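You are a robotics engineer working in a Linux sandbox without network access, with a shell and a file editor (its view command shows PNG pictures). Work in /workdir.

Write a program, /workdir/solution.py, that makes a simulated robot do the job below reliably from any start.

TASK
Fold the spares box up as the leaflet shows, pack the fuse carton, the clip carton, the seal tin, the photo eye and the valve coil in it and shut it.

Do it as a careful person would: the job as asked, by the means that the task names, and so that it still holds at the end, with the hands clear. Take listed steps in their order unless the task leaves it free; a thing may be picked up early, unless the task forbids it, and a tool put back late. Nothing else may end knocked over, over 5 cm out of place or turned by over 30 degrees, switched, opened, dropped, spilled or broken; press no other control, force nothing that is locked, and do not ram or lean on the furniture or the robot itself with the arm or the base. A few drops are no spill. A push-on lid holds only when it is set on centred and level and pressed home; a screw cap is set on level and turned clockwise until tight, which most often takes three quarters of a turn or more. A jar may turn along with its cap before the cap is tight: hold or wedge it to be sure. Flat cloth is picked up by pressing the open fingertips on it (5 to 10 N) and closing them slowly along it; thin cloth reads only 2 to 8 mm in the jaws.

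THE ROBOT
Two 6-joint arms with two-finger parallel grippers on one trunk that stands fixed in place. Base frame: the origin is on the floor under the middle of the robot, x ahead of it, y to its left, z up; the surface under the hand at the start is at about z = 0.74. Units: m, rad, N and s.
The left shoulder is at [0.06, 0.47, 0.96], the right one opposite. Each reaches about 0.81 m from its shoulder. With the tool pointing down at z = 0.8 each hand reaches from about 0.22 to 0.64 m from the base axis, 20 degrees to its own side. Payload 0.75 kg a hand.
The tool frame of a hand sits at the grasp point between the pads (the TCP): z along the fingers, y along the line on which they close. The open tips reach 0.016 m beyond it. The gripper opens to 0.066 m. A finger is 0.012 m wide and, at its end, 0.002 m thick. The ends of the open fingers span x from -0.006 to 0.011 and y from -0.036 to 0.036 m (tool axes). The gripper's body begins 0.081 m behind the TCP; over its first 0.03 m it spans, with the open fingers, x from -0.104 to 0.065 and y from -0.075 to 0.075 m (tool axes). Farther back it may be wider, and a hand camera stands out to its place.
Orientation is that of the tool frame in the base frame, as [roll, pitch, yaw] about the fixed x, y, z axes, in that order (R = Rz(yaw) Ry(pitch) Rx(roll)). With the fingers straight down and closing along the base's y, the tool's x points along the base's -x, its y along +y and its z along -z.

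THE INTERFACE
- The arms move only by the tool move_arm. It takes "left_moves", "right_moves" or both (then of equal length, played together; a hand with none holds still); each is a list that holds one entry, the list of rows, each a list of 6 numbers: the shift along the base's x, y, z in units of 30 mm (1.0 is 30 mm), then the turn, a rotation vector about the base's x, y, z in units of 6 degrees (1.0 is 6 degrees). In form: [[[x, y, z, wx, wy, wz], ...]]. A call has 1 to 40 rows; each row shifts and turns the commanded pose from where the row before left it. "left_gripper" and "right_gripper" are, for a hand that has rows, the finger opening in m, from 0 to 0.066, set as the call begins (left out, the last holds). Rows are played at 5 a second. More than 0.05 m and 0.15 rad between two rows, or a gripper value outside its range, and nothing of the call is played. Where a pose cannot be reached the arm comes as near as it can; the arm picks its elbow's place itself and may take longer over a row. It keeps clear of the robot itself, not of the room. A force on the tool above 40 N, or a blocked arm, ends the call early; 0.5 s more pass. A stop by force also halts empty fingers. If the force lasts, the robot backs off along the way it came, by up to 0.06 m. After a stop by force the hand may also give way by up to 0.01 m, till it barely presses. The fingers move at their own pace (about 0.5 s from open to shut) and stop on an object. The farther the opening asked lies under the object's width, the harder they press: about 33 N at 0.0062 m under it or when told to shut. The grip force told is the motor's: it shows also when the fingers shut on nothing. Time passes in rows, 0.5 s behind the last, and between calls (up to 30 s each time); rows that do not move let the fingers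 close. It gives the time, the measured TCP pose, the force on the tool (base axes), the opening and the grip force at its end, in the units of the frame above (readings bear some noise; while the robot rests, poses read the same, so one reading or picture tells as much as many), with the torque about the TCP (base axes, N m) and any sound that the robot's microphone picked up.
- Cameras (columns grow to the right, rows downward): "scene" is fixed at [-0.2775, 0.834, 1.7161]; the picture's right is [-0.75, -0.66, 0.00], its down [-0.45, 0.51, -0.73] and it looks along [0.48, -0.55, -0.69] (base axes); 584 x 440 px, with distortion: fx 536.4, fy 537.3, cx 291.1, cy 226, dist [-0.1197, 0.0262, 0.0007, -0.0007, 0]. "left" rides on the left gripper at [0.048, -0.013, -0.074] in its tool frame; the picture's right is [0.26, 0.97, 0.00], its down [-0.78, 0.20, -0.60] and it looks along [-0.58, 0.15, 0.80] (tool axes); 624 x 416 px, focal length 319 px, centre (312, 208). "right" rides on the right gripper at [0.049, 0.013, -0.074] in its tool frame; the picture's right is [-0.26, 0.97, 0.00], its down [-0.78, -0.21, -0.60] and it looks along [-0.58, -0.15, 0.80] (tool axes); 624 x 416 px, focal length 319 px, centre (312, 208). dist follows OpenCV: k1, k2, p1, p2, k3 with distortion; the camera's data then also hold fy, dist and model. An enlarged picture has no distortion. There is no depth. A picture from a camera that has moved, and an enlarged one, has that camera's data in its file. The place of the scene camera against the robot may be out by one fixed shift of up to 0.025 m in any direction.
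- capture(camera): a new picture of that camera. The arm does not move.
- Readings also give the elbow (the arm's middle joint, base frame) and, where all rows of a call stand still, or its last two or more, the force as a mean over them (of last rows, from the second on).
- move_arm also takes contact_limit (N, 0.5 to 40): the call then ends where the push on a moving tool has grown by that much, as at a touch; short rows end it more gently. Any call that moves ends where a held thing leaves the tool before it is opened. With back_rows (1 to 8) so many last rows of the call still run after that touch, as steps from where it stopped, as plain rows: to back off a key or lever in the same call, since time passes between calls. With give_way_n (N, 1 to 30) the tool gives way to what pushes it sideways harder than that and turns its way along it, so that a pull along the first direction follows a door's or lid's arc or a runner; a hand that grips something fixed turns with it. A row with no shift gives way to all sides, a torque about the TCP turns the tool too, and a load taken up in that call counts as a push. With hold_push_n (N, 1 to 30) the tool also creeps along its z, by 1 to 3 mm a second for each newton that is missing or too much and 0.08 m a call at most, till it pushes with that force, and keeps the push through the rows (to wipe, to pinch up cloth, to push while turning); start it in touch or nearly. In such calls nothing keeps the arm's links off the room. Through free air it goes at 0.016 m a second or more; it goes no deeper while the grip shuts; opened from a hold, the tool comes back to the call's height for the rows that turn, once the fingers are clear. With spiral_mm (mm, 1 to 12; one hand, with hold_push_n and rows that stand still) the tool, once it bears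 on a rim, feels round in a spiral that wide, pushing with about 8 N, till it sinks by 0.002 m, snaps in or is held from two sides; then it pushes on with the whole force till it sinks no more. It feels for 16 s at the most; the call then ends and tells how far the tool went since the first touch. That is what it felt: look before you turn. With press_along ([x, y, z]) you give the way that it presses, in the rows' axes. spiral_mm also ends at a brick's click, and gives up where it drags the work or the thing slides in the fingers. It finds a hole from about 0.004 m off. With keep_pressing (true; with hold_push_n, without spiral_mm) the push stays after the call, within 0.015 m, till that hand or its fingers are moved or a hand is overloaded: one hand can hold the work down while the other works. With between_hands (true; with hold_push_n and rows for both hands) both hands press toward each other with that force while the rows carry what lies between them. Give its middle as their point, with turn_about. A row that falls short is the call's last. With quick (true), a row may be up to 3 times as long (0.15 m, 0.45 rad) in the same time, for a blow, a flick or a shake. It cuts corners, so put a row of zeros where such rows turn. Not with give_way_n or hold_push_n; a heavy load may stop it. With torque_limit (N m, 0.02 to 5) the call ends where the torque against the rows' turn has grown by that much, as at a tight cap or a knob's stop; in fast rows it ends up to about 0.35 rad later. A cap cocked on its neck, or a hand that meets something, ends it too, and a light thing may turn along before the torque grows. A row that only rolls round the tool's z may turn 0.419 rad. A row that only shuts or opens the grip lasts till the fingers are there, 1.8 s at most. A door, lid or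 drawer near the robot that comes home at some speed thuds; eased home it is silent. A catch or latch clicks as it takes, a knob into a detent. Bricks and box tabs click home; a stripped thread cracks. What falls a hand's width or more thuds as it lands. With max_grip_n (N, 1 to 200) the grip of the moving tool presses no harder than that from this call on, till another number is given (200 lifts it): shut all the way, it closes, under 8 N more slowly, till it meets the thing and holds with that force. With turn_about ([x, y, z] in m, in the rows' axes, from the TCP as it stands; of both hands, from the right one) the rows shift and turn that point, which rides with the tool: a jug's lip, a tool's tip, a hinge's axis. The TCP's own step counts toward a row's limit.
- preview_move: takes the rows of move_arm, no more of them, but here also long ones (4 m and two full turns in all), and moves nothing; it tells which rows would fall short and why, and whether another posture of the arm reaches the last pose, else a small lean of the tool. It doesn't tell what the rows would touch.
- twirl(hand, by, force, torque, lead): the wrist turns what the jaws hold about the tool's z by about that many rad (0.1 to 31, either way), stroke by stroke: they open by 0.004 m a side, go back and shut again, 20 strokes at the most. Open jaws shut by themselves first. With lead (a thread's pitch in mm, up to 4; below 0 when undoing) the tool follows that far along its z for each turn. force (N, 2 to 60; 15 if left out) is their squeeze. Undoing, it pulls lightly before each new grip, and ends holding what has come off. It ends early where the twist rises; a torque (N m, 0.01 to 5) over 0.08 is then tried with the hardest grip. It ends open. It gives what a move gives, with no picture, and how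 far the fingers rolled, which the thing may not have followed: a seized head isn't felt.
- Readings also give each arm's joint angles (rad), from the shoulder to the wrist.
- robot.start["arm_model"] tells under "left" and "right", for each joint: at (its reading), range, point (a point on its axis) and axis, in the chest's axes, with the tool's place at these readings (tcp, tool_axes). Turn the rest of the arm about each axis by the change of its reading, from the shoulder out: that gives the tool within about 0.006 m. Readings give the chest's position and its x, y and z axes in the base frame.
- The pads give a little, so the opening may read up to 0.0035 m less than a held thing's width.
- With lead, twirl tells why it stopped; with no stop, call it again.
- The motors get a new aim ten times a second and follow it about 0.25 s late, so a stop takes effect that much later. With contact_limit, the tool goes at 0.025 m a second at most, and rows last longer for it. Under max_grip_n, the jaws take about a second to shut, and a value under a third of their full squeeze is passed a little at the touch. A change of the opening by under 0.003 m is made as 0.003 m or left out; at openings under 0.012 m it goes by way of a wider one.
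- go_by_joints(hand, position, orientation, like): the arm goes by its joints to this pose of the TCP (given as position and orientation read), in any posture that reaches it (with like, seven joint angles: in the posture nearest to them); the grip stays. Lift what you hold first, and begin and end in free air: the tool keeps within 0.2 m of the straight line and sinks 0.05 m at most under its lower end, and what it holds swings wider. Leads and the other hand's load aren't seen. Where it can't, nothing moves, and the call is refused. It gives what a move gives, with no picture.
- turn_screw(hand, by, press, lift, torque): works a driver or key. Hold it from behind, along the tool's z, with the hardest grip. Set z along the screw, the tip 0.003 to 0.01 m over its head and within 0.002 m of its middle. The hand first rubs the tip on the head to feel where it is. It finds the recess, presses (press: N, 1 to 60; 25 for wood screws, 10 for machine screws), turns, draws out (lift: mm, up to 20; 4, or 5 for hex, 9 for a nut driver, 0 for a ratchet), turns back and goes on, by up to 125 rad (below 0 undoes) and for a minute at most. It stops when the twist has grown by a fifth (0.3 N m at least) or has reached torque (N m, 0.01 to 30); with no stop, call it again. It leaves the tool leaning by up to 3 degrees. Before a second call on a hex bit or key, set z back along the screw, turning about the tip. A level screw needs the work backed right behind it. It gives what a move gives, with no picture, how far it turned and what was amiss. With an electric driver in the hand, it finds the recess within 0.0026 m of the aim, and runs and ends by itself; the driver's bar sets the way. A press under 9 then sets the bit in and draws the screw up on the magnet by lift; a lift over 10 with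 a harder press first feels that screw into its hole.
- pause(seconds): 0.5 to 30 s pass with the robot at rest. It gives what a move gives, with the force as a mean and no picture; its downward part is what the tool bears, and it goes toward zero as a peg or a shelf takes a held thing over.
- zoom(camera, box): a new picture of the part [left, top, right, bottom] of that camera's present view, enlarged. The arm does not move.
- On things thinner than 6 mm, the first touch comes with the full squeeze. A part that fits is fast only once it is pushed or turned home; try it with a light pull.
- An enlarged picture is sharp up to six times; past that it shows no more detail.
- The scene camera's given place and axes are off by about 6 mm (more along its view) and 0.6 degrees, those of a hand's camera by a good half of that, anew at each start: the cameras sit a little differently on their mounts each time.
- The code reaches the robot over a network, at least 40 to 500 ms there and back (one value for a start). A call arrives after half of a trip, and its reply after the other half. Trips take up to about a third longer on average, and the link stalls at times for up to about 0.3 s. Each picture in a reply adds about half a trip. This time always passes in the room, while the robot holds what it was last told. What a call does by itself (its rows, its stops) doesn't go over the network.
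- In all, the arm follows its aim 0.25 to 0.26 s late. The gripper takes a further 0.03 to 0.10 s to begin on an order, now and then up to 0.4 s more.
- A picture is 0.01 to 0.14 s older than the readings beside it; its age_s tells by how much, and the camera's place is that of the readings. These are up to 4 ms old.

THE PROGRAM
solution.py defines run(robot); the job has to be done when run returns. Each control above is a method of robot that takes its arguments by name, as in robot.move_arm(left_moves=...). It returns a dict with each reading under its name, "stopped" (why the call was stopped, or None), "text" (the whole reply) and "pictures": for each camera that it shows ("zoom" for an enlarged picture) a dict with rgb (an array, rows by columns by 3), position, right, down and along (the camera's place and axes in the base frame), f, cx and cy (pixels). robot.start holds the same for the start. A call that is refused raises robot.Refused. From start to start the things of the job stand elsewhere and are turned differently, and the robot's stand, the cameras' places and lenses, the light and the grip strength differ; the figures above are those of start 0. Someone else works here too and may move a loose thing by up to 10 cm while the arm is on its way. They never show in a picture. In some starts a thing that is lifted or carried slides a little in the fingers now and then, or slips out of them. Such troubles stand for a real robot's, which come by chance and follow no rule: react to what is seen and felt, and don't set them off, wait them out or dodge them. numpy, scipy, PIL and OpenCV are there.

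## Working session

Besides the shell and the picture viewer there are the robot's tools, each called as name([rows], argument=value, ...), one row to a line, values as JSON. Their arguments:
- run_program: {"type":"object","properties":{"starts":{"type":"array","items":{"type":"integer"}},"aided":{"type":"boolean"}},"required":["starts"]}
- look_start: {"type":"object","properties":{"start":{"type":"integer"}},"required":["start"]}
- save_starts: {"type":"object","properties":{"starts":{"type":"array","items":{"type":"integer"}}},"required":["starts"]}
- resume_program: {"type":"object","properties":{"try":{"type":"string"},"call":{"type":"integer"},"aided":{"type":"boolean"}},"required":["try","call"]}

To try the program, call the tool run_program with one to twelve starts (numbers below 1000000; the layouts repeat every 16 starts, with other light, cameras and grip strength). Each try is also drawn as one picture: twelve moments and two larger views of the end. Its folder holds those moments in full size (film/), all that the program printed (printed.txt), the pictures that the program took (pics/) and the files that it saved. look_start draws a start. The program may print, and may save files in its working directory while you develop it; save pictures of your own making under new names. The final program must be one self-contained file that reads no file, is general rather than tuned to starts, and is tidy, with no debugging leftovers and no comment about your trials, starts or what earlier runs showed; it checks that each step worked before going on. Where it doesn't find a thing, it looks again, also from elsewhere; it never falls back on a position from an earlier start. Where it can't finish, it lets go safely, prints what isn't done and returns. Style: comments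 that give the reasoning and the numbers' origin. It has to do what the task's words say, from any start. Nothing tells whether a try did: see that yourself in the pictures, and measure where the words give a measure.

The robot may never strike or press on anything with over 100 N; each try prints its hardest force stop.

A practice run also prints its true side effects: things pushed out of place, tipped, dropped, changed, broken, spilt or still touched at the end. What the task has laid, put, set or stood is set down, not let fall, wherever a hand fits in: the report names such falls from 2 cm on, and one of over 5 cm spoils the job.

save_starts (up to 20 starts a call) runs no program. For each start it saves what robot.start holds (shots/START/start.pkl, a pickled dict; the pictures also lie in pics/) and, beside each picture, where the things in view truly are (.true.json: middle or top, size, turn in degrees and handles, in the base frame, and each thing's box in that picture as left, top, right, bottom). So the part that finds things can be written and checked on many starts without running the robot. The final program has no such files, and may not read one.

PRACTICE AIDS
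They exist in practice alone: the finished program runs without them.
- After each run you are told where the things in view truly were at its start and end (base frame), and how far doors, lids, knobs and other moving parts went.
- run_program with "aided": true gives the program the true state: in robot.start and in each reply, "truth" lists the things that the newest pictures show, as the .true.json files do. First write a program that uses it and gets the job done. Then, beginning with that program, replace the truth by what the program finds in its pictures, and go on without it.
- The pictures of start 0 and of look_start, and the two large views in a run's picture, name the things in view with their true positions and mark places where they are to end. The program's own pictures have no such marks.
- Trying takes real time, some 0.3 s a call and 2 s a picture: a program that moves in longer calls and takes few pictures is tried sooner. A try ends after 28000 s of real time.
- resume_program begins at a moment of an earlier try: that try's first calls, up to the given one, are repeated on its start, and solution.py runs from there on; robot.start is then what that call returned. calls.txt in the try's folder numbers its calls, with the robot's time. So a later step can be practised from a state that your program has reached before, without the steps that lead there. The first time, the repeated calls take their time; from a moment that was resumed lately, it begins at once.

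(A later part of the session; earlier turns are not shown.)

```bash
cd /workdir && cat src/g_fold.py
```

```text
# ----------------------------------------------------------------------------------- folding

KEPT = 0.595  # share of the held angle that a crease keeps after HOLD seconds
HOLD = 6.5
LIFTED = 4.5  # an edge this high lets a fingertip under it
# Press and squeeze (N) and tilt of the fingertips' line, for one pinch after another. The
# press must hold the inner tip in place by friction while the squeeze holds the edge.
PINCHES = [(22, 10, 0), (24, 12, -0.6), (24, 12, 0.6), (24, 14, 0)]

# A panel that lies flat, in box axes: a point of its hinge, the ways out to its edge and along
# the hinge toward the working arm, its depth, the side for the hand's camera.
Flat = namedtuple('Flat', 'hinge out along depth camera')


def pinch_pose(box, arm, flat, inner, turn, width):
    return leaning_pose(box, arm, inner, flat.out * sind(turn) - UP * cosd(turn),
                        flat.out * cosd(turn) + UP * sind(turn), width, flat.camera, flat.along)


def pinch(bench, arm, flat, turn, attempt):
    """Raise a flat panel's edge, under which no finger fits yet.

    One fingertip presses just inside the crease, the other stands on the table against the
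    edge. The hand squeezes the panel between them and rolls about the inner tip.
    """
    box, out = bench.box, flat.out
    press, squeeze, rock = PINCHES[attempt % len(PINCHES)]
    width = min(OPEN, flat.depth + 13)
    level = rock - np.degrees(CARD / width)  # the outer tip stands lower by the card's thickness
    inner = flat.hinge + out * (flat.depth + 5 - width) + (CARD + 0.5) * UP

    def push(down):
        return -down * UP - 4 * box.along(out)  # the inward 4 N keep the outer tip at the edge

    bench.travel(arm, pinch_pose(box, arm, flat, inner + 8 * UP, level, width), width)
    bench.settle(arm, 1)
    arm.touch = TIP
    path = arm.line(pinch_pose(box, arm, flat, inner, level, width), 4)
    bench.play({arm: path + path[-1:]}, push={arm: np.outer((0, 0.35, 0.7, 1), -5 * UP)})
    inner = inner - 7 * out
    bench.play({arm: arm.line(pinch_pose(box, arm, flat, inner, level, width), 4)}, push={arm: push(5)})
    bench.play({arm: [arm.aim] * 2}, push={arm: [push(0.6 * press), push(press)]}, take_up=False)
    bench.squeeze(arm, width - 20, squeeze)

    held = arm.width
    inner = inner + out * (width - held) / 2
    arm.touch = apply(inverse(pinch_pose(box, arm, flat, inner, level, held)), box.point(inner))
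    steps = int(turn / 4.5)
    for k, angle in enumerate(np.linspace(0, turn, steps + 1)[1:], 1):
        x, z = held + 2 - flat.depth * (1 - cosd(angle)), flat.depth * sind(angle)  # from tip to edge
        roll = level + np.degrees(np.arctan2(z, x))
        T = pinch_pose(box, arm, flat, inner, roll, np.hypot(x, z) - 2)
        bench.play({arm: arm.follow([T])}, push={arm: push(press + 6)}, max_grip_n=squeeze + min(4, angle / 4))
        press -= max(0, arm.force[2] - 27)  # well under the force stop
        if arm.width < held - 12:  # the edge has slipped off; what it gained so far is kept
            break
        if k in (steps // 2, steps - 2, steps):
            bench.pause(2.5)
    # The press comes off first, and the fingers open before they roll back.
    bench.play({arm: arm.follow([lifted(T, 1), lifted(T, 3)])}, take_up=False, learn=False)
    back = [pinch_pose(box, arm, flat, inner + height * UP, share * roll, width)
            for share, height in ((1, 6), (1, 8), (0.7, 10), (0.4, 12), (0, 14))]
    bench.play({arm: arm.follow(back)}, {arm: width}, max_grip_n=200)


def sweep_pose(box, arm, flat, angle, tilt, off=0):
    """The open hand's outer finger behind the panel, its tip 12 mm past the edge."""
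    out = flat.out
    outward, inside = out * cosd(angle) + UP * sind(angle), UP * cosd(angle) - out * sind(angle)
    edge = flat.hinge + CARD / 2 * (UP - inside) + flat.depth * outward
    pad = tilt + 6  # the pads lean back by 6 degrees
    tip = edge - 12 * (out * sind(pad) + UP * cosd(pad) if angle < 90 - pad else outward)
    tip[2] = max(tip[2], 2.5)
    return leaning_pose(box, arm, tip + off * out, -out * sind(tilt) - UP * cosd(tilt),
                        UP * sind(tilt) - out * cosd(tilt), OPEN, flat.camera, flat.along, 5)


def sweep(bench, arm, flat, start, end, tilt):
    """Push a raised panel over to the angle end, hold it there and let it come back gently."""
    box = bench.box

    def poses(angles, off=0):
        return [sweep_pose(box, arm, flat, angle, tilt, off) for angle in angles]

    bench.travel(arm, *poses([start], 8), OPEN)
    bench.go(arm, *poses([start], 4), within=2)
    arm.touch = apply(inverse(*poses([90])), box.point(flat.hinge + (flat.depth - 12) * UP))
    angles = np.linspace(start, end, int((end - start) / 7) + 2)
    # The crease takes 4 N at the edge, and it takes as much again to wedge the finger under.
    forces = [box.along(4 * UP * cosd(a) - 4 * flat.out * (sind(a) + max(0, 1 - a / 60))) for a in angles]
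    bench.play({arm: arm.follow(poses(angles))}, push={arm: forces})
    bench.pause(HOLD)
    bench.play({arm: arm.follow(poses(np.linspace(end, 0.45 * end, 7)))}, learn=False)


def fold_flat(bench, name, flat, end, place, spots, panel, stands, tilt=8):
    """Fold a flat panel until it stands within the range given; the arm at that end works."""
    arm, look_at = bench.arm_at(end), flat.hinge[1] + 15 * end
    held = [min(160, (stands[0] + 6) / KEPT)]
    pinches = count()

    def hands(box):
        inner = flat.hinge - 12 * flat.out + CARD * UP
        return ([sweep_pose(box, arm, flat, angle, tilt) for angle in np.linspace(15, held[0], 5)]
                + [pinch_pose(box, arm, flat, inner + height * UP, 29, OPEN) for height in (0, 10)])

    def step(_):
        bench.set_up(name, end, look_at, *place, spots, hands, panel, [{name: 90}, {name: held[0]}])
        angle = bench.box.angles[name]
        if flat.depth * sind(angle) < LIFTED:
            pinch(bench, arm, flat, 36, next(pinches))
            bench.see(end, look_at, {name: 8})
            return
        sweep(bench, arm, flat, angle, held[-1], tilt)
        bench.see(end, look_at, {name: KEPT * held[-1]})
        short = stands[0] + 3 - bench.box.angles[name]
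        held.append(held[-1] + np.clip(short / KEPT, 0, 6) * (short < 30))

    bench.until(lambda: bench.box.angles[name] >= stands[0] + 2 - len(held), step, 10)


def edge_place(bench, u, reach):
    """The x of the box that puts an edge that far from its middle where it can be pinched."""
    return bench.near_x + reach if u == NEAR else 510 - reach


def fold_side(bench, u):
    flat = Flat(vec(u * SIDE_X, -55, 0), u * X, -Y, SIDE_HEIGHT, -Y)
    spots = [(u * x, y) for x in (-10, 15, 40) for y in (45, 62)]
    fold_flat(bench, side(u), flat, FRONT, (edge_place(bench, u, SIDE_X + SIDE_HEIGHT), -35), spots, 'base', (86, 95))


def fold_wing(bench, u):
    flat = Flat(vec(u * WING_X, 253, 0), u * X, Y, WING_DEPTH, u * Y)
    spots = [(u * x, y) for x in (-15, 5, 25) for y in (165, 178)]
    fold_flat(bench, wing(u), flat, BACK, (edge_place(bench, u, WING_X + WING_DEPTH), -60), spots, 'lid', (89, 100))


def fold_flap(bench):
    """Short of square, so that it later springs against the front wall and holds the lid shut."""
    flat = Flat(vec(0, FLAP_Y, 0), Y, -X, FLAP_DEPTH, -X)
    spots = [(x, y) for x in (-45, -20, 0, 20, 45) for y in (160, 172)]
    fold_flat(bench, 'flap', flat, BACK, (360, -60), spots, 'lid', (68, 84), tilt=25)


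def ear_pose(box, u, v, flip, angle, stand, height=28):
    """Fingers from above on both faces of an ear, 46 mm from its hinge; stand: the side's angle."""
    up = u * X * cosd(stand) + UP * sind(stand)
    outward = v * Y * cosd(angle) + (UP * cosd(stand) - u * X * sind(stand)) * sind(angle)
    return grip_pose(box, vec(u * SIDE_X, v * EAR_Y, CARD / 2) + height * up + 46 * outward, -up, flip * outward)


def fold_ear(bench, u, v):
    """An ear is gripped and turned by the wrist, as a mere push would bend its side instead."""
    name, arm, held = ear(u, v), bench.arm_at(v), 152

    def flip(box, u):
        return max((1, -1), key=lambda f: min(arm.ease(ear_pose(box, u, v, f, a, 89)) for a in (0, held)))

    def hands(box):
        return [ear_pose(box, k, v, flip(box, k), a, 85) for k in (NEAR, FAR) for a in (0, 50, 100, held)]

    def step(attempt):
        spots = [(x, -v * y) for x in (-25, 0, 25) for y in (45, 65, 95)]
        bench.set_up(('ears', v), v, 80 * v, 360, 32 if v == BACK else -52, spots, hands)
        box = bench.box
        start, stand, way, end = max(0, box.angles[name]), box.angles[side(u)], flip(box, u), held + 4 * attempt

        def at(angle, stand=89, height=28):  # the side is kept square: bent outward, it would stay so
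            return ear_pose(box, u, v, way, angle, stand, height)

        bench.travel(arm, at(start, stand, 62), 40)
        bench.go(arm, at(start, stand), within=2)
        bench.squeeze(arm, 0, 15)
        bench.play({arm: arm.follow([at(a, np.interp(a - start, (0, 20), (stand, 89)))
                                     for a in np.linspace(start, end, 22)])})
        bench.settle(arm, 2, 2)
        bench.pause(HOLD + 0.5)
        bench.play({arm: arm.follow([at(a) for a in np.linspace(end, KEPT * end, 9)])})
        bench.play({arm: [arm.aim] + arm.line(at(KEPT * end, height=62))}, {arm: 20}, max_grip_n=200)
        bench.see(v, 80 * v, {name: KEPT * end, side(u): stand})

    bench.until(lambda: bench.box.angles[name] > 78, step, 3)


INNER_WALL = Flat(vec(0, 55 - EDGE_Y, 0), -Y, -X, 55, -X)  # bends at both creases of the wall top
FRONT_CREASES = ('front wall', 'wall top', 'inner wall')


def front_state(box):
    """The front wall's angle, and the roll of the inner wall against it."""
    front, top, inner = (box.angles[name] for name in FRONT_CREASES)
    return front, top + inner


def front_angles(front, roll):
    return dict(zip(FRONT_CREASES, (front, roll / 2, roll / 2)))


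def front_ray(angle):
    return ray(angle) * (1, -1, 1)


def raise_pose(box, arm, front, roll, off=0):
    """The outer finger behind the inner wall's edge. It lies flat at first, to lift the edge."""
    tilt = np.interp(front + roll, (50, 130), (38, 8))
    tip = on_inner_wall(front, roll, EDGE_Y - INNER_Y, 0.45) - 12 * front_ray(max(front + roll, 84 - tilt))
    tip[2] = max(tip[2], 2.5)
    return leaning_pose(box, arm, tip - off * Y, -front_ray(90 - tilt), -front_ray(-tilt), OPEN, -X, -X)


# Stages of rolling the inner wall over: the roll, the leading fingertip's distance from the
# hinge, the hand's tilt, the play left to the other finger, and the downward push. The
# fingertip's drag picks the crease that gives. Sliding toward the hinge it bends the inner
# one, which shuts the ears in; sliding away it folds the narrow wall top down on them.
ROLL_STAGES = np.array([(48, 39, 50, 6, 0), (60, 39, 47, 4, 0), (75, 39, 36, 2, 0), (90, 32, 23, 1, 2),
                        (105, 24, 12, 0, 5), (120, 23, 2, 0, 7), (135, 34, -4, 0, 5), (150, 39, -7, 0, 0),
                        (162, 39, -10, 1, 0)])


def roll_pose(box, arm, front, roll):
    """One fingertip on the inner wall, the other outside the front wall. Also gives the opening."""
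    r, tilt, play = (np.interp(roll, ROLL_STAGES[:, 0], column) for column in ROLL_STAGES.T[1:4])
    width = (on_inner_wall(90, roll, r, 0.7)[1] + END_Y + CARD / 2 + play) / cosd(tilt)
    tilt = min(50, tilt + 90 - front)
    closing = front_ray(180 - tilt)
    outer = on_inner_wall(front, roll, r, 0.7) - width * closing
    return leaning_pose(box, arm, outer, -front_ray(90 - tilt), closing, width, -X, -X), width


def raise_front(bench, arm):
    """Crease all three hinges of the front wall in one arc, far enough to get a finger over it."""
    box = bench.box
    way = [(15, 27), (35, 32), (55, 38), (66, 48), (70, 60), (72, 72), (72, 84), (72, 95)]
    start = np.maximum(front_state(box), 0)
    way = [start] + [state for state in way if state[0] > start[0] + 5 or state == way[-1]]
    bench.travel(arm, lifted(raise_pose(box, arm, *start, 18), 5), OPEN)
    bench.settle(arm, 2)
    bench.go(arm, raise_pose(box, arm, *start), within=2)
    arm.touch = TIP
    for a, b in zip(way, way[1:]):
        states = np.linspace(a, b, 5)[1:]
        forces = [box.along(2 * front_ray(front + roll + 90) + 2 * Y * max(0, 1 - front / 40)) for front, roll in states]
        bench.play({arm: arm.follow([raise_pose(box, arm, *state) for state in states])}, push={arm: forces})
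        bench.pause(1.5)
    bench.pause(5)
    bench.play({arm: arm.follow([raise_pose(box, arm, *s) for s in np.linspace(way[-1], (40, 45), 6)])}, learn=False)


def lock_tabs(bench, arm):
    """Shut the fingers on both walls and push the tabs down. Tells whether they clicked.

    The tabs drag over the base, so the inner wall has to rise by their length before it can
    drop into the slots. Rocking the hand shifts it against the front wall either way.
    """
    clicks = bench.clicks

    def rocked(T, angle):
        return turn_about(apply(T, TIP), np.radians(angle) * bench.box.hand * bench.box.along(X)) @ T

    for _ in range(6):
        if arm.width > 12:
            bench.go(arm, shifted(rocked(arm.tool(), 3), bench.box.along((0, -1, 1))), width=0, learn=False)
    bench.squeeze(arm, 0, 16)
    top = arm.aimed()
    for depth in (3, 6, 9, 12):
        if bench.clicks < clicks + 2:
            bench.go(arm, lifted(rocked(top, -depth), -depth), learn=False, max_grip_n=16)
    bench.relax(arm)
    return bench.clicks > clicks


def roll_front(bench, arm):
    """Stand the front wall against the ears, roll the inner wall over them and lock it."""
    box = bench.box
    front, roll = front_state(box)

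    def roll_to(angle, force=0):
        T, width = roll_pose(box, arm, 90, angle)
        bench.go(arm, T, 6, width, push={arm: -force * UP}, max_grip_n=200)

    def arc(start, end):
        bench.play({arm: arm.follow([roll_pose(box, arm, *state)[0] for state in np.linspace(start, end, 8)])})

    bench.travel(arm, *roll_pose(box, arm, front - 12, roll - 8))
    bench.settle(arm, 2)
    arc((front - 12, roll - 8), (86, roll))
    arm.touch = TIP
    for attempt in range(3):
        for angle, *_, force in ROLL_STAGES[ROLL_STAGES[:, 0] > roll + 5]:
            roll_to(angle, (1 + attempt / 2) * force)
            if angle == 150:
                bench.pause(3)
        if lock_tabs(bench, arm):
            bench.squeeze(arm, 30, 200)
            return True
        # The sprung wall would hook a finger that left upward, so the hand goes back as it came.
        for roll in (150, 135, 120, 105, 90):
            roll_to(roll)
    arc((90, roll), (40, roll))
    return False


def fold_front(bench):
    arm, pinches = bench.arm_at(FRONT), count()

    def hands(box):
        return ([raise_pose(box, arm, 72, 58), pinch_pose(box, arm, INNER_WALL, vec(0, -129, CARD), 42, OPEN)]
                + [roll_pose(box, arm, 90, roll)[0] for roll in (75, 105, 150)])

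    def step(_):
        bench.set_up('front wall', FRONT, -110, 370, -20, list(product((-15, 0, 15), (20, 35, 50))), hands)
        front, roll = front_state(bench.box)
        if on_inner_wall(front, roll, EDGE_Y - INNER_Y, 0.5)[2] < LIFTED:
            pinch(bench, arm, INNER_WALL, 50, next(pinches))
            bench.see(FRONT, -130, front_angles(1, 8))
        elif front < 35 or roll < 32:
            raise_front(bench, arm)
            bench.see(FRONT, -110, front_angles(52, 46))
        else:
            clicked = roll_front(bench, arm)
            bench.see(FRONT, -80, front_angles(90, 180) if clicked else front_angles(55, 105))

    def locked():  # nothing but its tabs would keep the inner wall rolled this far
        front, roll = front_state(bench.box)
        return front > 80 and roll > 160

    bench.until(locked, step, 10)
```

```bash
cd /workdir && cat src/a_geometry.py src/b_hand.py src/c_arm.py
```

```text
"""Fold the spares box as its leaflet shows, pack the five parts and shut it.

Lengths are in millimetres and forces in newtons. Angles are in degrees, but for joint
angles, rotation vectors and yaws, which are in radians. The work frame is the robot's base
frame lifted to the table top. Poses are 4 x 4 matrices.

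The plan follows from how the card and the arms behave:
- A crease keeps only about 0.6 of the angle at which it was held for some seconds. So every
  panel is folded well past square and held there, and then stands by itself.
- The box weighs next to nothing, so one hand pins it while the other folds.
- The arms are read some degrees wrong and their joints stick. The flat blank is a target of
  known size, so the hand cameras first use it to calibrate both arms.
- After every step a hand camera measures the box, and a step that fell short is done again.
"""
from collections import namedtuple
from itertools import count, islice, product

import cv2
import numpy as np
from scipy.ndimage import map_coordinates
from scipy.optimize import least_squares

TABLE_HEIGHT = 740.0
X, Y, UP = np.eye(3)


class Trouble(Exception):
    """A step could not be carried out as planned."""


# --------------------------------------------------------------------------------- geometry

def vec(*values):
    return np.array(values, float)


def sind(angle):
    return np.sin(np.radians(angle))


def cosd(angle):
    return np.cos(np.radians(angle))


def length(v):
    return np.linalg.norm(v, axis=-1)


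def unit(v):
    return np.asarray(v, float) / length(v)[..., None]


def cross(a, b):
    return vec(a[1] * b[2] - a[2] * b[1], a[2] * b[0] - a[0] * b[2], a[0] * b[1] - a[1] * b[0])


def wrapped(angle):
    return (angle + np.pi) % (2 * np.pi) - np.pi


def angle_about(axis, a, b):
    """The turn about the axis that brings a in line with b."""
    return np.arctan2(axis @ cross(a, b), a @ b - (a @ axis) * (b @ axis))


def rotation(v):
    return cv2.Rodrigues(np.asarray(v, float))[0]


def rotation_vector(R):
    return cv2.Rodrigues(np.ascontiguousarray(R))[0].ravel()


def pose(R=np.eye(3), p=0):
    T = np.eye(4)
    T[:3, :3], T[:3, 3] = R, p
    return T


def turn_about(point, v):
    R = rotation(v)
    return pose(R, point - R @ point)


def inverse(T):
    return pose(T[:3, :3].T, -T[:3, :3].T @ T[:3, 3])


def apply(T, points):
    return np.asarray(points) @ T[:3, :3].T + T[:3, 3]


def nudge(v):
    """The pose for a shift and a rotation vector; twist() is its inverse."""
    return pose(rotation(v[3:]), v[:3])


def twist(T):
    return np.r_[T[:3, 3], rotation_vector(T[:3, :3])]


def difference(A, B):
    """Shift and rotation vector that lead from A to B, in the work frame's axes."""
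    return np.r_[B[:3, 3] - A[:3, 3], rotation_vector(B[:3, :3] @ A[:3, :3].T)]


def shifted(T, shift):
    return pose(T[:3, :3], T[:3, 3] + shift)


def lifted(T, height):
    return shifted(T, height * UP)


def backed(T, distance):
    return shifted(T, -distance * T[:3, 2])


def on_table(x, y, yaw):
    return pose(rotation(yaw * UP), (x, y, 0))


def ray(angle):
    """A direction in the y-z plane, turned from y toward z."""
    return vec(0, cosd(angle), sind(angle))


def jacobian(f, x, steps):
    base = f(x)
    return np.stack([(f(x + d) - base) / d.sum() for d in np.diag(steps)], axis=-1)
# ------------------------------------------------------------------------------ hand's shape
# In tool axes, from the data sheet's outline and from what the hand cameras show of the hands.

OPEN = 66.0
TIP = vec(3, 0, 16)  # middle of the fingers' end, which is 10 mm broad
BODY = [((-30, -75, -111), (30, 75, -76)),  # finger rail
        ((30, -32, -105), (65, 32, -66)),  # camera
        ((-110, -28, -140), (-30, 28, -90)),  # bracket opposite the camera
        ((-35, -38, -225), (35, 38, -100))]  # motor
BODY_POINTS = np.array([p for low, high in BODY for p in product(*np.linspace(low, high, 4).T)])
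ROBOT_FRONT = 175.0  # the robot's platform ends at this x


def finger_bounds(back):
    """A finger's section so far behind its end: x from, x to, pad, outer face."""
    return (np.maximum(-28, -2 - 0.42 * back), np.minimum(28, 8 + 0.33 * back),
            0.105 * back, np.minimum(26, 1.5 + 0.51 * back))


def hand_points(T, width):
    back = np.linspace(0, 91, 8)
    x0, x1, pad, outer = finger_bounds(back)
    fingers = [np.c_[x, side * (width / 2 + y), TIP[2] - back]
               for x in (x0, x1) for y in (pad, outer) for side in (1, -1)]
    return apply(T, np.vstack([BODY_POINTS, *fingers]))


def clearance(T, width, points):
    """How far the points stay from a hand at T (below zero: inside it)."""
    p = apply(inverse(T), points)
    x, y, back = p[:, 0], abs(p[:, 1]) - width / 2, TIP[2] - p[:, 2]
    x0, x1, pad, outer = finger_bounds(np.maximum(back, 0))
    gaps = [0.9 * np.max([x0 - x, x - x1, pad - y, y - outer, -back, back - 94], axis=0)]
    gaps += [np.maximum(low - p, p - high).max(axis=1) for low, high in BODY]
    return np.min(gaps, initial=99)


def tool_axes(z, camera):
    """Tool axes with the fingers along z and the camera on the given side."""
    z = unit(z)
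    x = unit(camera - (camera @ z) * z)
    return np.stack([x, cross(z, x), z], axis=1)


def low_corner(R):
    """The part of the fingers' end that meets a level surface first."""
    return TIP + 5 * np.clip(-8 * R[2, 0], -1, 1) * X


def tip_at(point, R):
    return pose(R, point - R @ low_corner(R))
# -------------------------------------------------------------------------------------- arms

JOINTS = [0, 1, 3, 4, 5, 6]  # the third of the seven readings belongs to no joint
# Each joint rests this far (rad) short of its command, held by friction, and gives way to a
# load like a spring (N mm / rad). Both as measured on these arms, from shoulder to wrist.
SLACK = vec(0.0028, 0.0125, 0.0075, 0.004, 0.0055, 0.003)
STIFFNESS = 1000 * vec(62, 285, 240, 90, 125, 10)
REACH = 585.0  # shoulder to wrist; at 606 mm the elbow is straight and steers no more


class Arm:
    """One arm: its kinematics, its calibration and the state of its commands."""

    def __init__(self, start, name):
        self.name = name
        self.side = 1 if name == 'left' else -1
        model = start['arm_model'][name]
        chest = (1000 * start['chest position'][2] - TABLE_HEIGHT) * UP
        self.home = np.array(model['at'])[JOINTS]
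        self.limits = np.array(model['range'])[JOINTS]
        self.points = 1000 * np.array(model['point'])[JOINTS] + chest
        self.axes = unit(np.array(model['axis'])[JOINTS])
        x, _, z = np.array(model['tool_axes'])
        self.home_tool = pose(tool_axes(z, x), 1000 * np.array(model['tcp']) + chest)
        self.shoulder = self.points[1]
        self.read(start)

        tcp = 1000 * np.array(start[name + '_position']) - TABLE_HEIGHT * UP
        roll, pitch, yaw = start[name + '_orientation']
        axes = rotation(yaw * UP) @ rotation(pitch * Y) @ rotation(roll * X)
        lens = start['pictures'][name]
        camera = pose(tool_axes(lens['along'], np.array(lens['right'])),
                      1000 * np.array(lens['position']) - TABLE_HEIGHT * UP)
        self.mount = inverse(pose(axes, tcp)) @ camera
        self.calibrate(np.zeros(18))

        # The robot starts with the order to point straight down.
        self.command = pose(tool_axes(-UP, -X), tcp)
        self.sent = self.solve(self.command)
        if self.sent is None or abs(self.sent - self.q).max() > 0.1:
            self.command, self.sent = self.chain(self.q)[-1], self.q
        self.aim = self.q  # the readings that the last move was to end at
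        self.bias = self.sent - self.q  # sag, learnt as the arm moves
        self.way = np.zeros(6)  # the way each joint went last
        self.load = np.zeros(6)  # the part of the command that makes a push
        self.touch = TIP  # where on the tool that push acts

    def read(self, reply):
        self.q = np.array(reply[self.name + '_joint angles'])[JOINTS]
        self.width = 1000 * reply[self.name + '_gripper_width']
        self.force = np.array(reply[self.name + '_force'])

    def calibrate(self, errors):
        """Errors: six joint offsets, then the twists of the arm's stand and of its camera."""
        self.errors = errors
        self.stand = shifted(turn_about(self.shoulder, errors[9:12]), errors[6:9])
        self.eye = self.mount @ nudge(errors[12:])

    def chain(self, q):
        """What the joints do to each link, and last the tool's pose as the robot reckons it."""
        links = [np.eye(4)]
        for point, axis, turn in zip(self.points, self.axes, q - self.home):
            links.append(links[-1] @ turn_about(point, axis * turn))
        return links[:6] + [links[6] @ self.home_tool]

    def tool(self, q=None):
        return self.stand @ self.chain((self.q if q is None else q) + self.errors[:6])[-1]

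    def aimed(self):
        return self.tool(self.aim)

    def camera(self, q=None):
        return self.tool(q) @ self.eye

    def levers(self, q, point):
        """How a point of the tool moves with each joint."""
        *links, tool = self.chain(q)
        point = apply(tool, point)
        return np.array([cross(link[:3, :3] @ axis, point - apply(link, on_axis))
                         for link, axis, on_axis in zip(links, self.axes, self.points)])

    def span(self, T):
        """Distance from shoulder to wrist; the wrist lies 200 mm behind the TCP."""
        return length(backed(T, 200)[:3, 3] - self.stand[:3, 3] - self.stand[:3, :3] @ self.shoulder)

    def solve(self, T):
        """Joint readings for the pose, with the elbow up and the wrist bent down; or None."""
        move = inverse(self.stand) @ T @ inverse(self.home_tool)
        a, (_, shoulder, elbow, _, wrist, _) = self.axes, self.points
        goal = apply(move, wrist) - shoulder
        upper, fore = elbow - shoulder, wrist - elbow
        cosine = (goal @ goal - upper @ upper - fore @ fore) / (2 * length(upper) * length(fore))
        if abs(cosine) > 0.999:
            return None
        q = np.zeros(6)
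        q[0] = angle_about(a[0], upper + fore, goal)
        bent = angle_about(a[2], upper, fore)
        q[2] = np.sign(bent) * np.arccos(cosine) - bent
        R = rotation(a[0] * q[0])
        q[1] = angle_about(a[1], upper + rotation(a[2] * q[2]) @ fore, R.T @ goal)
        # The last three axes meet in the wrist and make up the rest of the turn.
        rest = (R @ rotation(a[1] * q[1]) @ rotation(a[2] * q[2])).T @ move[:3, :3]
        bent = angle_about(a[4], a[3], a[5])
        q[4] = np.sign(bent) * np.arccos(np.clip(a[3] @ rest @ a[5], -1, 1)) - bent
        R = rotation(a[4] * q[4])
        q[3] = angle_about(a[3], R @ a[5], rest @ a[5])
        q[5] = angle_about(a[5], a[4], (rotation(a[3] * q[3]) @ R).T @ rest @ a[4])
        q = wrapped(q + self.home - self.errors[:6])
        return q if (q > self.limits[:, 0]).all() and (q < self.limits[:, 1]).all() else None

    def ease(self, T):
        """The smallest margin of a pose, in millimetres or degrees; it should be above zero.

        A wrist that is nearly straight or far rolled may flip over between two rows.
        """
        q = self.solve(T)
        if q is None:
            return -99
        roll, bend, spin = np.degrees(abs(q[3:]))
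        return min(REACH - self.span(T), bend - 14, (85 - roll) / 2, (165 - spin) / 2)

    def follow(self, poses):
        path = [self.solve(T) for T in poses]
        if any(q is None for q in path):
            raise Trouble(f'the {self.name} arm cannot reach that far')
        if len(path) > 1 and abs(np.diff(path, axis=0)).max() > np.pi:
            raise Trouble(f'the {self.name} wrist cannot turn that far')
        return path

    def line(self, T, pace=15, start=None):
        """A straight path to T, with at most pace mm and 0.1 rad to a row."""
        A = self.aimed() if start is None else start
        d = difference(A, T)
        rows = int(max(length(d[:3]) / pace, length(d[3:]) / 0.1)) + 1
        return self.follow([pose(rotation(t * d[3:]) @ A[:3, :3], A[:3, 3] + t * d[:3])
                            for t in np.arange(1, rows + 1) / rows])

    def carry(self, q, point):
        """The first three joints alone bring the TCP to the point, so the wrist cannot flip."""
        q = q.copy()
        for _ in range(6):
            J = self.levers(q, np.zeros(3))[:3]
            q[:3] += np.linalg.solve(J @ J.T + 100 * np.eye(3), J @ (point - self.tool(q)[:3, 3]))
        return q

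    def glide(self, start, end):
        """Through free air: the TCP on a straight line, the wrist's joints evenly."""
        a, b = self.tool(start)[:3, 3], self.tool(end)[:3, 3]
        rows = int(max(abs(end - start).max() / 0.14, length(b - a) / 40)) + 1
        return [self.carry(start + t * (end - start), a + t * (b - a)) for t in np.arange(1, rows + 1) / rows]

    def commands(self, path, forces, take_up):
        """Tool poses to order so that the joints really pass the path and push as asked.

        Every joint that is to move is ordered past its goal by its slack. With take_up an
        extra first row only takes up that slack, so that all joints set off together.
        """
        free = self.sent - self.load
        at = self.aim if self.load.any() else self.q
        orders = []
        for k, q in enumerate(path):
            moves = abs(q - at) > 0.0011  # one step of the readings
            self.way = np.where(moves, np.sign(q - at), self.way)
            lead = self.bias + self.way * SLACK
            if take_up and k == 0:
                orders.append(np.where(moves, at + lead, free) + self.load)
            at, free = np.where(moves, q, at), np.where(moves, q + lead, free)
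            self.load = self.levers(q, self.touch) @ forces[min(k, len(forces) - 1)] / STIFFNESS
            orders.append(free + self.load)
        self.sent, self.aim = orders[-1], path[-1]
        return [self.chain(q)[-1] for q in orders]

    def learn_sag(self, before):
        """A joint that has moved sits at the edge of its slack; any other lies within it."""
        lag = self.sent - self.q
        moved = (self.q - before) * self.way > 0.001
        self.bias = np.where(moved, self.bias + 0.7 * (lag - self.way * SLACK - self.bias),
                             np.clip(self.bias, lag - SLACK, lag + SLACK))

    def forget_command(self):
        self.aim = self.sent = self.q
        self.way, self.load = np.zeros(6), np.zeros(6)


class Rig:
    """Both arms, and every call to the robot."""

    def __init__(self, robot):
        self.robot = robot
        self.left, self.right = self.arms = [Arm(robot.start, n) for n in ('left', 'right')]
        self.clicks = 0

    def note(self, reply):
        for arm in self.arms:
            arm.read(reply)
        self.clicks += str(reply.get('heard', '')).count('click')
        return reply

    def send(self, poses, grip, options):
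        """Order the poses, cut into rows under the limits of 50 mm and 0.15 rad.

        Returns why the robot stopped, or None.
        """
        rows = {arm: [] for arm in poses}
        for goals in zip(*poses.values()):
            steps = [difference(arm.command, T) for arm, T in zip(poses, goals)]
            parts = int(max(max(length(d[:3]) / 48, length(d[3:]) / 0.145) for d in steps)) + 1
            for arm, T, d in zip(poses, goals, steps):
                rows[arm] += [(np.r_[d[:3] / 30, np.degrees(d[3:]) / 6] / parts).tolist()] * parts
                arm.command = T
        widths = {arm.name + '_gripper': float(np.clip(w / 1000, 0, 0.066)) for arm, w in grip.items()}
        for k in range(0, max(map(len, rows.values())), 40):
            moves = {arm.name + '_moves': [rows[arm][k:k + 40]] for arm in rows}
            stopped = self.note(self.robot.move_arm(**moves, **widths, **options))['stopped']
            if stopped:
                # After a stop the robot takes the measured poses of both arms as their orders.
                for arm in self.arms:
                    arm.command = arm.chain(arm.q)[-1]
                return stopped
        return None

    def order(self, poses, grip, options):
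        """The same, but after a stop a hand that was pinning the box is made to press again."""
        idle = {arm: [arm.command] * 2 for arm in self.arms if arm not in poses}
        stopped = self.send(poses, grip, options)
        if stopped:
            for arm in self.arms if idle and self.send(idle, {}, {}) else poses:
                arm.forget_command()
        return stopped

    def play(self, paths, grip=None, push=None, take_up=True, learn=True, **options):
        """Move arms along joint paths, one entry to a row.

        grip: openings to set. push: a force for the hand to exert, or one for each row.
        A stop by force is Trouble, unless the hands were told to push.
        """
        rows = max(map(len, paths.values()))
        paths = {arm: list(path) + [path[-1]] * (rows - len(path)) for arm, path in paths.items()}
        before = {arm: arm.q for arm in paths}
        orders = {arm: arm.commands(path, np.atleast_2d((push or {}).get(arm, np.zeros(3))), take_up)
                  for arm, path in paths.items()}
        stopped = self.order(orders, grip or {}, options)
        if not stopped:
            for arm in paths:
                if learn and not arm.load.any():
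                    arm.learn_sag(before[arm])
        elif 'left the tool' in stopped:  # card that slides out of the fingers is no obstacle
            k = np.argmin(sum(abs(np.array(path) - arm.q).sum(axis=1) for arm, path in paths.items()))
            self.play({arm: path[k:] for arm, path in paths.items()}, grip, None, False, learn, **options)
        elif not push:
            raise Trouble('a hand met something')

    def go(self, arm, T, pace=15, width=None, within=None, **options):
        self.play({arm: arm.line(T, pace)}, None if width is None else {arm: width}, **options)
        if within:
            self.settle(arm, within)

    def settle(self, arm, within, tries=3):
        for _ in range(tries):
            if length(difference(arm.tool(), arm.aimed())[:3]) > within:
                self.play({arm: [arm.aim]}, take_up=False)

    def relax(self, arm):
        """Stop pushing: the arm is ordered to where it is."""
        arm.forget_command()
        arm.sent = arm.q + arm.bias
        self.order({arm: [arm.chain(arm.sent)[-1]]}, {}, {})

    def squeeze(self, arm, width, force):
        """A row that moves nothing else lasts until the fingers are there."""
        self.order({arm: [arm.command]}, {arm: width}, {'max_grip_n': force})

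    def pause(self, seconds):
        self.note(self.robot.pause(seconds=seconds))

    def photograph(self, arm):
        self.pause(0.5)  # the arm follows late, and a picture is older than its readings
        return self.robot.capture(camera=arm.name)['pictures'][arm.name]
```

```bash
cd /workdir && cat src/d_box.py src/f_bench.py src/j_run.py
```

```text
# ----------------------------------------------------------------------------------- the box
# Measured on pictures of the flat blank. The box's frame has its origin under the middle of
# the base, y toward the lid and x away from the robot. Hinges lie in the middle of the card.

CARD = 3.0
SIDE_X, END_Y, EAR_Y = 96.4, 81.6, 78.2  # hinges of the sides, the end walls and the ears
TOP_Y, INNER_Y, EDGE_Y = 134.7, 141.5, 192.8  # the front wall's two further hinges, its edge
LID_Y, FLAP_Y, WING_X = 134.5, 287.6, 92.0
SIDE_HEIGHT, WING_DEPTH, FLAP_DEPTH = 53.6, 45.0, 44.4
NEAR, FAR = -1, 1
FRONT, BACK = -1, 1

Panel = namedtuple('Panel', 'parent hinge axis outline')


def side(u):
    return 'near side' if u == NEAR else 'far side'


def ear(u, v):
    return side(u).replace('side', 'front ear' if v == FRONT else 'back ear')


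def wing(u):
    return side(u).replace('side', 'wing')


def blank_panels():
    def whole(*half):
        return [*half, *[(-x, y) for x, y in half[::-1]]]

    panels = {
        'base': (None, (0, 0), X, whole((SIDE_X, -END_Y), (SIDE_X, END_Y))),
        'front wall': ('base', (0, -END_Y), -X, whole((98, -TOP_Y), (98, -END_Y))),
        'wall top': ('front wall', (0, -TOP_Y), -X, whole((94.2, -INNER_Y), (94.2, -TOP_Y))),
        'inner wall': ('wall top', (0, -INNER_Y), -X, whole((91.3, -EDGE_Y), (94.2, -INNER_Y))),
        'back wall': ('base', (0, END_Y), X, whole((96.6, END_Y), (96.6, LID_Y))),
        'lid': ('back wall', (0, LID_Y), X, whole((WING_X, LID_Y), (WING_X, FLAP_Y))),
        'flap': ('lid', (0, FLAP_Y), X, whole((87, FLAP_Y), (75.6, FLAP_Y + FLAP_DEPTH))),
    }
    for u in (NEAR, FAR):
        panels[side(u)] = ('base', (u * SIDE_X, 0), -u * Y, vec(u, 1) * [
            (SIDE_X, -EAR_Y), (150, -EAR_Y), (150, EAR_Y), (SIDE_X, EAR_Y)])
        for v in (FRONT, BACK):
            panels[ear(u, v)] = (side(u), (0, v * EAR_Y), v * X, vec(u, v) * [
                (99.5, EAR_Y), (148, EAR_Y), (148, 118), (138, 138.2), (99.5, 138.2)])
        panels[wing(u)] = ('lid', (u * WING_X, 0), -u * Y, vec(u, 1) * [
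            (WING_X, 139), (110, 147), (125, 165), (137, 189.7), (137, 263), (WING_X, 279.5)])
        panels[side(u).replace('side', 'tab')] = ('inner wall', (0, 0), X, vec(u, -1) * [
            (36, EDGE_Y), (37.5, 195.8), (69.5, 195.8), (71, EDGE_Y)])
    return {name: Panel(parent, vec(*hinge, CARD / 2), axis, np.array(outline, float))
            for name, (parent, hinge, axis, outline) in panels.items()}


PANELS = blank_panels()
HINGES = [name for name in PANELS if name != 'base' and 'tab' not in name]
STOPPED = ('front wall', 'wall top', 'back wall', 'lid')  # other panels keep these from going past square


def rims(outline):
    """Start, end and outward normal of each edge of a convex outline."""
    for a, b in zip(outline, np.roll(outline, -1, axis=0)):
        normal = unit(vec(b[1] - a[1], a[0] - b[0]))
        yield a, b, normal * np.sign(normal @ (a - outline.mean(axis=0)))


def panel_points(outline):
    """Points all over a panel, for keeping the hands clear of it."""
    grid = np.array(list(product(*map(np.arange, outline.min(axis=0), outline.max(axis=0), (9, 9)))))
    for a, _, normal in rims(outline):
        grid = grid[(grid - a) @ normal <= 0]
    points = np.vstack([grid] + [np.linspace(a, b, int(length(b - a) / 5) + 2) for a, b, _ in rims(outline)])
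    return np.c_[points, np.full(len(points), CARD / 2)]


POINTS = {name: panel_points(panel.outline) for name, panel in PANELS.items()}


class Box:
    """Where the box lies (x, y, yaw) and how far its creases are folded."""

    def __init__(self, place, angles=None):
        self.place = np.array(place, float)
        self.angles = dict.fromkeys(HINGES, 0.0) | (angles or {})
        # 1 with the lid to the robot's left. The blank is symmetric, so the other case is
        # the same job in a mirror.
        self.hand = 1 if np.cos(self.place[2]) > 0 else -1

    def changed(self, angles=None, place=None):
        box = Box(self.place if place is None else place, self.angles | (angles or {}))
        box.hand = self.hand
        return box

    def frame(self):
        return on_table(*self.place) @ np.diag([self.hand, 1, 1, 1])

    def point(self, p):
        return apply(self.frame(), p)

    def along(self, v):
        return self.frame()[:3, :3] @ v

    def frames(self):
        frames = {'base': self.frame()}
        for name, panel in list(PANELS.items())[1:]:
            fold = np.radians(self.angles.get(name, 0)) * panel.axis
            frames[name] = frames[panel.parent] @ turn_about(panel.hinge, fold)
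        return frames

    def cloud(self):
        return np.vstack([apply(T, POINTS[name]) for name, T in self.frames().items()])


def on_lid(back, lid, r, depth=0):
    """The point r from the lid's hinge and depth to its inside, with these two creases folded."""
    return (vec(0, END_Y, CARD / 2) + (LID_Y - END_Y) * ray(back)
            + r * ray(back + lid) + depth * ray(back + lid + 90))


def on_inner_wall(front, roll, r, share):
    """A point on the inner wall's outside; the wall top takes that share of the whole roll."""
    point = (vec(0, END_Y, CARD / 2) + (TOP_Y - END_Y) * ray(front)
             + (INNER_Y - TOP_Y) * ray(front + min(90, share * roll))
             + r * ray(front + roll) - CARD / 2 * ray(front + roll + 90))
    return point * (1, -1, 1)
# --------------------------------------------------------------------------------- the bench

MIDDLE_X = 375.0  # both arms reach all of the box here, and the hands clear the robot's platform
PIN_FORCE = 18.0  # more than the crease's moment asks, yet safely under the robot's force stop


def finger_pose(box, tip, z, closing, width, camera):
    """One fingertip at tip and the other that far along the closing line; all in box axes."""
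    closing = unit(box.along(closing))
    x = cross(closing, box.along(z))
    R = tool_axes(cross(x, closing), x * np.sign(x @ box.along(camera)))
    return tip_at(box.point(tip) + closing * width / 2, R)


def leaning_pose(box, arm, tip, z, closing, width, camera, toward, least=0):
    """The same, with the wrist leant about the closing line as far as the arm's reach asks."""
    def at(lean):
        return finger_pose(box, tip, unit(z) * cosd(lean) - toward * sind(lean), closing, width, camera)

    leans = np.arange(least, 46, 5)
    return at(np.interp(20 - REACH, [-arm.span(at(lean)) for lean in leans], leans))


def grip_pose(box, tip, z, camera):
    """The middle between the fingertips at tip; all in box axes."""
    R = tool_axes(box.along(z), box.along(camera))
    return pose(R, box.point(tip) - R @ TIP)


def pressing_pose(arm, point, tilt, swing=0, roll=0):
    """Shut fingertips on the point, with the wrist tilted toward the arm's shoulder."""
    away = rotation(swing * UP) @ unit((point - arm.shoulder) * (1, 1, 0))
    R = tool_axes(away * sind(tilt) - UP * cosd(tilt), cross(UP, away))
    return tip_at(point, R @ rotation(roll * UP))


def viewing_pose(arm, target, heading, slant, distance):
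    """The target shows 15 degrees above the picture's middle, where no finger hides it."""
    sight = heading * sind(slant) - UP * cosd(slant)
    R = tool_axes(sight, -heading) @ tool_axes(arm.mount[:3, :3] @ vec(0, -sind(15), cosd(15)), X).T
    return pose(R, target - distance * sight - R @ arm.mount[:3, 3])


class Bench(Rig):
    """What is known of the box and the parts, and the moves that all steps share."""

    def __init__(self, robot):
        super().__init__(robot)
        self.box = None
        self.near_x = None  # where a panel's edge is put to be pinched from the robot's side
        self.lies = {}  # how each part lay when it was last seen
        self.tints = {}
        self.pins = {}  # for an arm that pins the box, the step that it does so for

    def arm_at(self, end):
        """The arm on the side of the box's FRONT or BACK."""
        return self.left if end * self.box.hand > 0 else self.right

    def other(self, arm):
        return self.right if arm is self.left else self.left

    # ---- getting about

    def way_out(self, arm, q):
        """Up until the box is cleared, then toward the arm's own side; the wrist stays as it is."""
        start = arm.tool(q)[:3, 3]
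        top = self.box.cloud()[:, 2].max() if self.box else 0
        rise = max(0, max(120, top + 45) - start[2])
        aside = arm.side * 80 * np.clip((250 - arm.side * start[1]) / 150, 0, 1) * Y
        shares = np.linspace(0, 1, int(rise / 25) + 2)[1:] ** 1.4  # setting off gently
        shifts = [*np.outer(shares, rise * UP), rise * UP + aside / 2, rise * UP + aside]
        return [q := arm.carry(q, start + shift) for shift in shifts]

    def travel(self, arm, T, width):
        self.pins.pop(arm, None)
        goal, = arm.follow([T])
        up, down = self.way_out(arm, arm.aim), self.way_out(arm, goal)[::-1]
        path = arm.glide(up[-1], down[0]) + down[1:] + [goal]
        if arm.aimed()[2, 3] > 200:
            path = arm.glide(arm.aim, down[0]) + down[1:] + [goal]
        elif abs(width - arm.width) > 3:  # the fingers move only once they are clear
            self.play({arm: up}, take_up=False)
        else:
            path = up + path
        self.play({arm: path}, {arm: width}, take_up=False, max_grip_n=200)

    def withdraw(self, *arms):
        """Hands that are near the box go up and to their own sides."""
        near = [arm for arm in arms if arm.aimed()[2, 3] < 115 or arm.side * arm.aimed()[1, 3] < 170]
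        for arm in near:
            self.pins.pop(arm, None)
        if near:
            self.play({arm: self.way_out(arm, arm.aim) for arm in near}, take_up=False)

    def park(self, arm):
        self.travel(arm, pose(tool_axes(-UP, -X), (320, arm.side * 400, 260)), OPEN)

    def make_room(self, arm, poses):
        """Get the arm off the box and out of the way of these poses of the other hand."""
        self.withdraw(arm)
        if min(clearance(T, OPEN, hand_points(arm.aimed(), OPEN)) for T in poses) < 25:
            self.park(arm)

    def let_go(self):
        """From any state: stop pushing, loosen the fingers, back off along them, withdraw."""
        self.pins.clear()
        for arm in self.arms:
            if arm.tool()[2, 3] < 200:
                self.relax(arm)
                loose = {arm: arm.width + 8} if arm.width > 1 else None
                away = arm.carry(arm.q, backed(arm.tool(), 40)[:3, 3])
                self.play({arm: [arm.q] * 2 + arm.glide(arm.q, away)}, loose, {arm: np.zeros(3)}, max_grip_n=200)
        self.withdraw(*self.arms)

    # ---- looking

    def view(self, arm):
        view = View(self.photograph(arm), arm, self.tints.get(arm))
        self.tints[arm] = view.tint  # from the first picture, which shows mostly table
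        return view

    def views(self, arm, target, heading, distance, slants=(25, 15, 5, 35, 45)):
        """Pictures of the target, each from another side."""
        other = self.other(arm)
        obstacles = np.vstack([hand_points(other.aimed(), other.width)] + ([self.box.cloud()] if self.box else []))
        for turn in (0, 0.6, -0.6, 1.2, -1.2):
            for slant in slants:
                T = viewing_pose(arm, target, rotation(turn * UP) @ heading, slant, distance)
                if T[0, 3] > 215 and arm.ease(T) > 0 and clearance(T, OPEN, obstacles) > 25:
                    self.travel(arm, T, OPEN)
                    yield self.view(arm)
                    break

    def see(self, end, y, expected=None, **how):
        """Measure the box about that y, with the arm at that end. expected: creases just worked."""
        arm, expected = self.arm_at(end), expected or {}
        self.box = box = self.box.changed(expected)
        for view in self.views(arm, box.point((0, y, 20)), -arm.side * Y, 320, **how):
            found = measure_box(view, box, expected)
            if not found:  # it may have been moved
                place = search_box(view, box, box.place[2] + np.radians(np.arange(-30, 31, 5)))[0]
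                found = measure_box(view, box.changed(place=place), expected)
            if found:
                self.box = found
                return
        raise Trouble('the box is not to be made out')

    def find_blank(self):
        for arm, x, y in ((self.left, 420, 30), (self.right, 420, -30), (self.left, 420, 200), (self.right, 420, -200)):
            for view in self.views(arm, vec(x, y, 0), X, 400):
                # The blank looks much the same end for end, so both ways round are tried.
                boxes = [Box(search_box(view, Box((x, y, 0)), np.radians(np.arange(start, start + 180, 5)))[0])
                         for start in (-90, 90)]
                sighting, box = max(((sight_blank(view, box), box) for box in boxes), key=lambda s: s[0].share)
                if sighting.share > GOOD_SHARE:
                    self.box = box
                    return sighting
            self.park(arm)
        raise Trouble('the blank is not to be found')

    def calibrate(self):
        """The first arm looks again at the end, which shows whether the blank has lain still."""
        for arm in sorted(self.arms, key=lambda arm: -arm.side * arm.tool()[1, 3]):
            self.park(arm)
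            self.view(arm)
        for _ in range(3):
            sightings = [self.find_blank()]
            first, guess = sightings[0].arm, self.box.place
            for arm, number in ((first, 7), (self.other(first), 8), (first, 1)):
                for q in calibration_views(arm, self.box, number):
                    self.play({arm: arm.glide(arm.aim, q) + [q]}, take_up=False)
                    sighting = sight_blank(self.view(arm), self.box)
                    if sighting.share > GOOD_SHARE:
                        sightings.append(sighting)
                    place, misfits = adjust(self.arms, sightings, guess)
                    self.box = Box(place)
                self.park(arm)
            if len(sightings) >= 13 and sightings[-1].arm is first and misfits.max() < 8:
                # The blank was laid where the table bears it and nothing is in its way.
                self.near_x = np.clip(place[0] - 150, 255, 275)
                return
        raise Trouble('the views of the blank do not agree')

    # ---- pinning and moving the box

    def pinning_pose(self, arm, box, spots, hands, panel, folds):
        """The pose to press on one of the spots that leaves most room to the other hand's poses."""
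        obstacles = np.vstack([hand_points(T, OPEN) for T in hands] + [box.changed(f).cloud() for f in [{}, *folds]])
        obstacles = obstacles[obstacles[:, 2] > 8][::2]
        best, chosen = -10, None
        for spot, tilt, swing, roll in product(spots, range(8, 49, 8), (0, -0.5, 0.5), (0, -1, 1, -2, 2)):
            T = pressing_pose(arm, box.point((*spot, CARD)), tilt, swing, roll)
            margin = arm.ease(T) - abs(roll) / 2
            if margin > best:
                body = apply(T, BODY_POINTS)
                margin = min(margin, body[:, 2].min(), body[:, 0].min() - ROBOT_FRONT)
            if margin > best:
                margin = min(margin, clearance(T, 0, obstacles) - 5)
            if margin > best:
                best, chosen = margin, T
        if chosen is None:
            raise Trouble(f'there is no room to pin the {panel}')
        return chosen

    def press(self, arm, T, force):
        self.travel(arm, lifted(T, 12), 0)
        self.settle(arm, 3)
        arm.touch = TIP
        path = arm.line(lifted(T, 1), 5)
        self.play({arm: path + path[-1:]}, push={arm: np.outer((0, 0.5, 1), -force * UP)})

    def drag(self, steps, forces):
        """Pressing hands take the box along; the table holds back with 0.3 of their push."""
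        ways = {arm: unit(poses[-1][:3, 3] - arm.aimed()[:3, 3] + 1e-6) for arm, poses in steps.items()}
        self.play({arm: arm.follow(poses) for arm, poses in steps.items()},
                  push={arm: forces[arm] * (0.3 * ways[arm] - UP) for arm in steps})

    def square(self, goal):
        """Both hands press the blank, on base and lid, and bring it to the goal."""
        start = self.box.place
        spots = {self.arm_at(FRONT): (0, -30, CARD), self.arm_at(BACK): (0, 200, CARD)}

        def pressing(arm, share):
            point = self.box.changed(place=start + share * (goal - start)).point(spots[arm])
            tilts = np.arange(5, 61, 5)
            spans = [-arm.span(pressing_pose(arm, point, tilt)) for tilt in tilts]
            return pressing_pose(arm, point, np.interp(45 - REACH, spans, tilts))

        # A hand that hardly moves is the pivot. Pressing hard, it would brake the other.
        ways = {arm: length(difference(pressing(arm, 0), pressing(arm, 1))[:3]) + 1 for arm in spots}
        forces = {arm: 7 + 11 * way / max(ways.values()) for arm, way in ways.items()}
        for arm in self.arms:
            self.park(arm)
        for arm in spots:
            self.press(arm, pressing(arm, 0), forces[arm])
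        shares = np.linspace(0, 1, int(max(ways.values()) / 8) + 3)[1:]
        self.drag({arm: [lifted(pressing(arm, share), 1) for share in shares] for arm in spots}, forces)
        self.box = self.box.changed(place=goal)
        self.withdraw(*self.arms)
        self.see(FRONT, -60)

    def squared_place(self, x, y):
        """The place at x and y, square to the robot; y counts toward the lid."""
        return vec(x, y * self.box.hand, np.pi * np.round(self.box.place[2] / np.pi))

    def set_up(self, step, end, look_at, x, y, spots, hands, panel='base', folds=(), turned=9):
        """Bring the box to x, y for the arm at that end to work on, and pin it with the other.

        hands(box) gives poses of the working hand, and folds are states of the box, that the
        pinning hand has to keep clear of.
        """
        worker, arm, goal = self.arm_at(end), self.arm_at(-end), self.squared_place(x, y)
        for _ in range(3):
            askew = abs(self.box.place[2] - goal[2]) > np.radians(turned)
            shift = self.box.changed(place=goal).point(look_at * Y) - self.box.point(look_at * Y)
            if not askew and self.pins.get(arm) != step:
                there = self.box.changed(place=self.box.place + shift)
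                T = shifted(self.pinning_pose(arm, there, spots, hands(there), panel, folds), -shift)
                askew = arm.ease(T) < -10
                if not askew:
                    self.make_room(worker, [lifted(T, 120), T, shifted(T, shift)])
                    self.press(arm, T, PIN_FORCE)
                    self.pins[arm] = step
            elif not askew and length(shift) < 12:
                return
            if askew:
                self.square(goal)
                continue
            if length(shift) > 6:
                before = arm.tool()
                shares = np.linspace(0, 1, int(length(shift) / 10) + 2)
                self.drag({arm: [shifted(arm.aimed(), share * shift) for share in shares]}, {arm: 15})
                self.play({arm: [arm.aim]}, push={arm: -PIN_FORCE * UP}, take_up=False)
                self.box = self.box.changed(place=self.box.place + difference(before, arm.tool())[:3] * (1, 1, 0))
            self.see(end, look_at)
        if self.pins.get(arm) != step:
            raise Trouble('the box does not come into place')

    def until(self, done, step, tries, look_again=None):
        """Repeat a step, which begins from whatever state it finds, until its work is done."""
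        reason = 'it springs back'
        for attempt in range(tries):
            if done():
                return
            try:
                step(attempt)
            except Trouble as trouble:
                reason = str(trouble)
                self.let_go()
                look_again() if look_again else self.see(FRONT, -60)
        if not done():
            raise Trouble(reason)
# ----------------------------------------------------------------------------------- the job

STEPS = [('find the blank', Bench.calibrate),
         ('clear the work area', clear_work_area),
         *[(f'fold up the {side(u)}', fold_side, u) for u in (FAR, NEAR)],
         *[(f'turn in the {ear(u, v)}', fold_ear, u, v) for v in (BACK, FRONT) for u in (NEAR, FAR)],
         ('raise and lock the front wall', fold_front),
         *[(f'crease the {wing(u)}', fold_wing, u) for u in (NEAR, FAR)],
         ('crease the flap', fold_flap),
         ('set the box square', place_box),
         *[(f'pack the {part.name}', pack, part) for part in PARTS],
         ('shut the lid', shut_lid),
         ('press it home', press_home)]


def run(robot):
    bench = Bench(robot)
    for k, (what, step, *arguments) in enumerate(STEPS):
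        try:
            step(bench, *arguments)
        except (Trouble, robot.Refused) as trouble:
            print(f'Could not {what}: {trouble}.')
            print('Not done:', '; '.join(what for what, *_ in STEPS[k:]))
            break
    try:
        bench.let_go()
        for arm in bench.arms:
            bench.park(arm)
    except (Trouble, robot.Refused) as trouble:
        print(f'The hands are not clear: {trouble}.')
```

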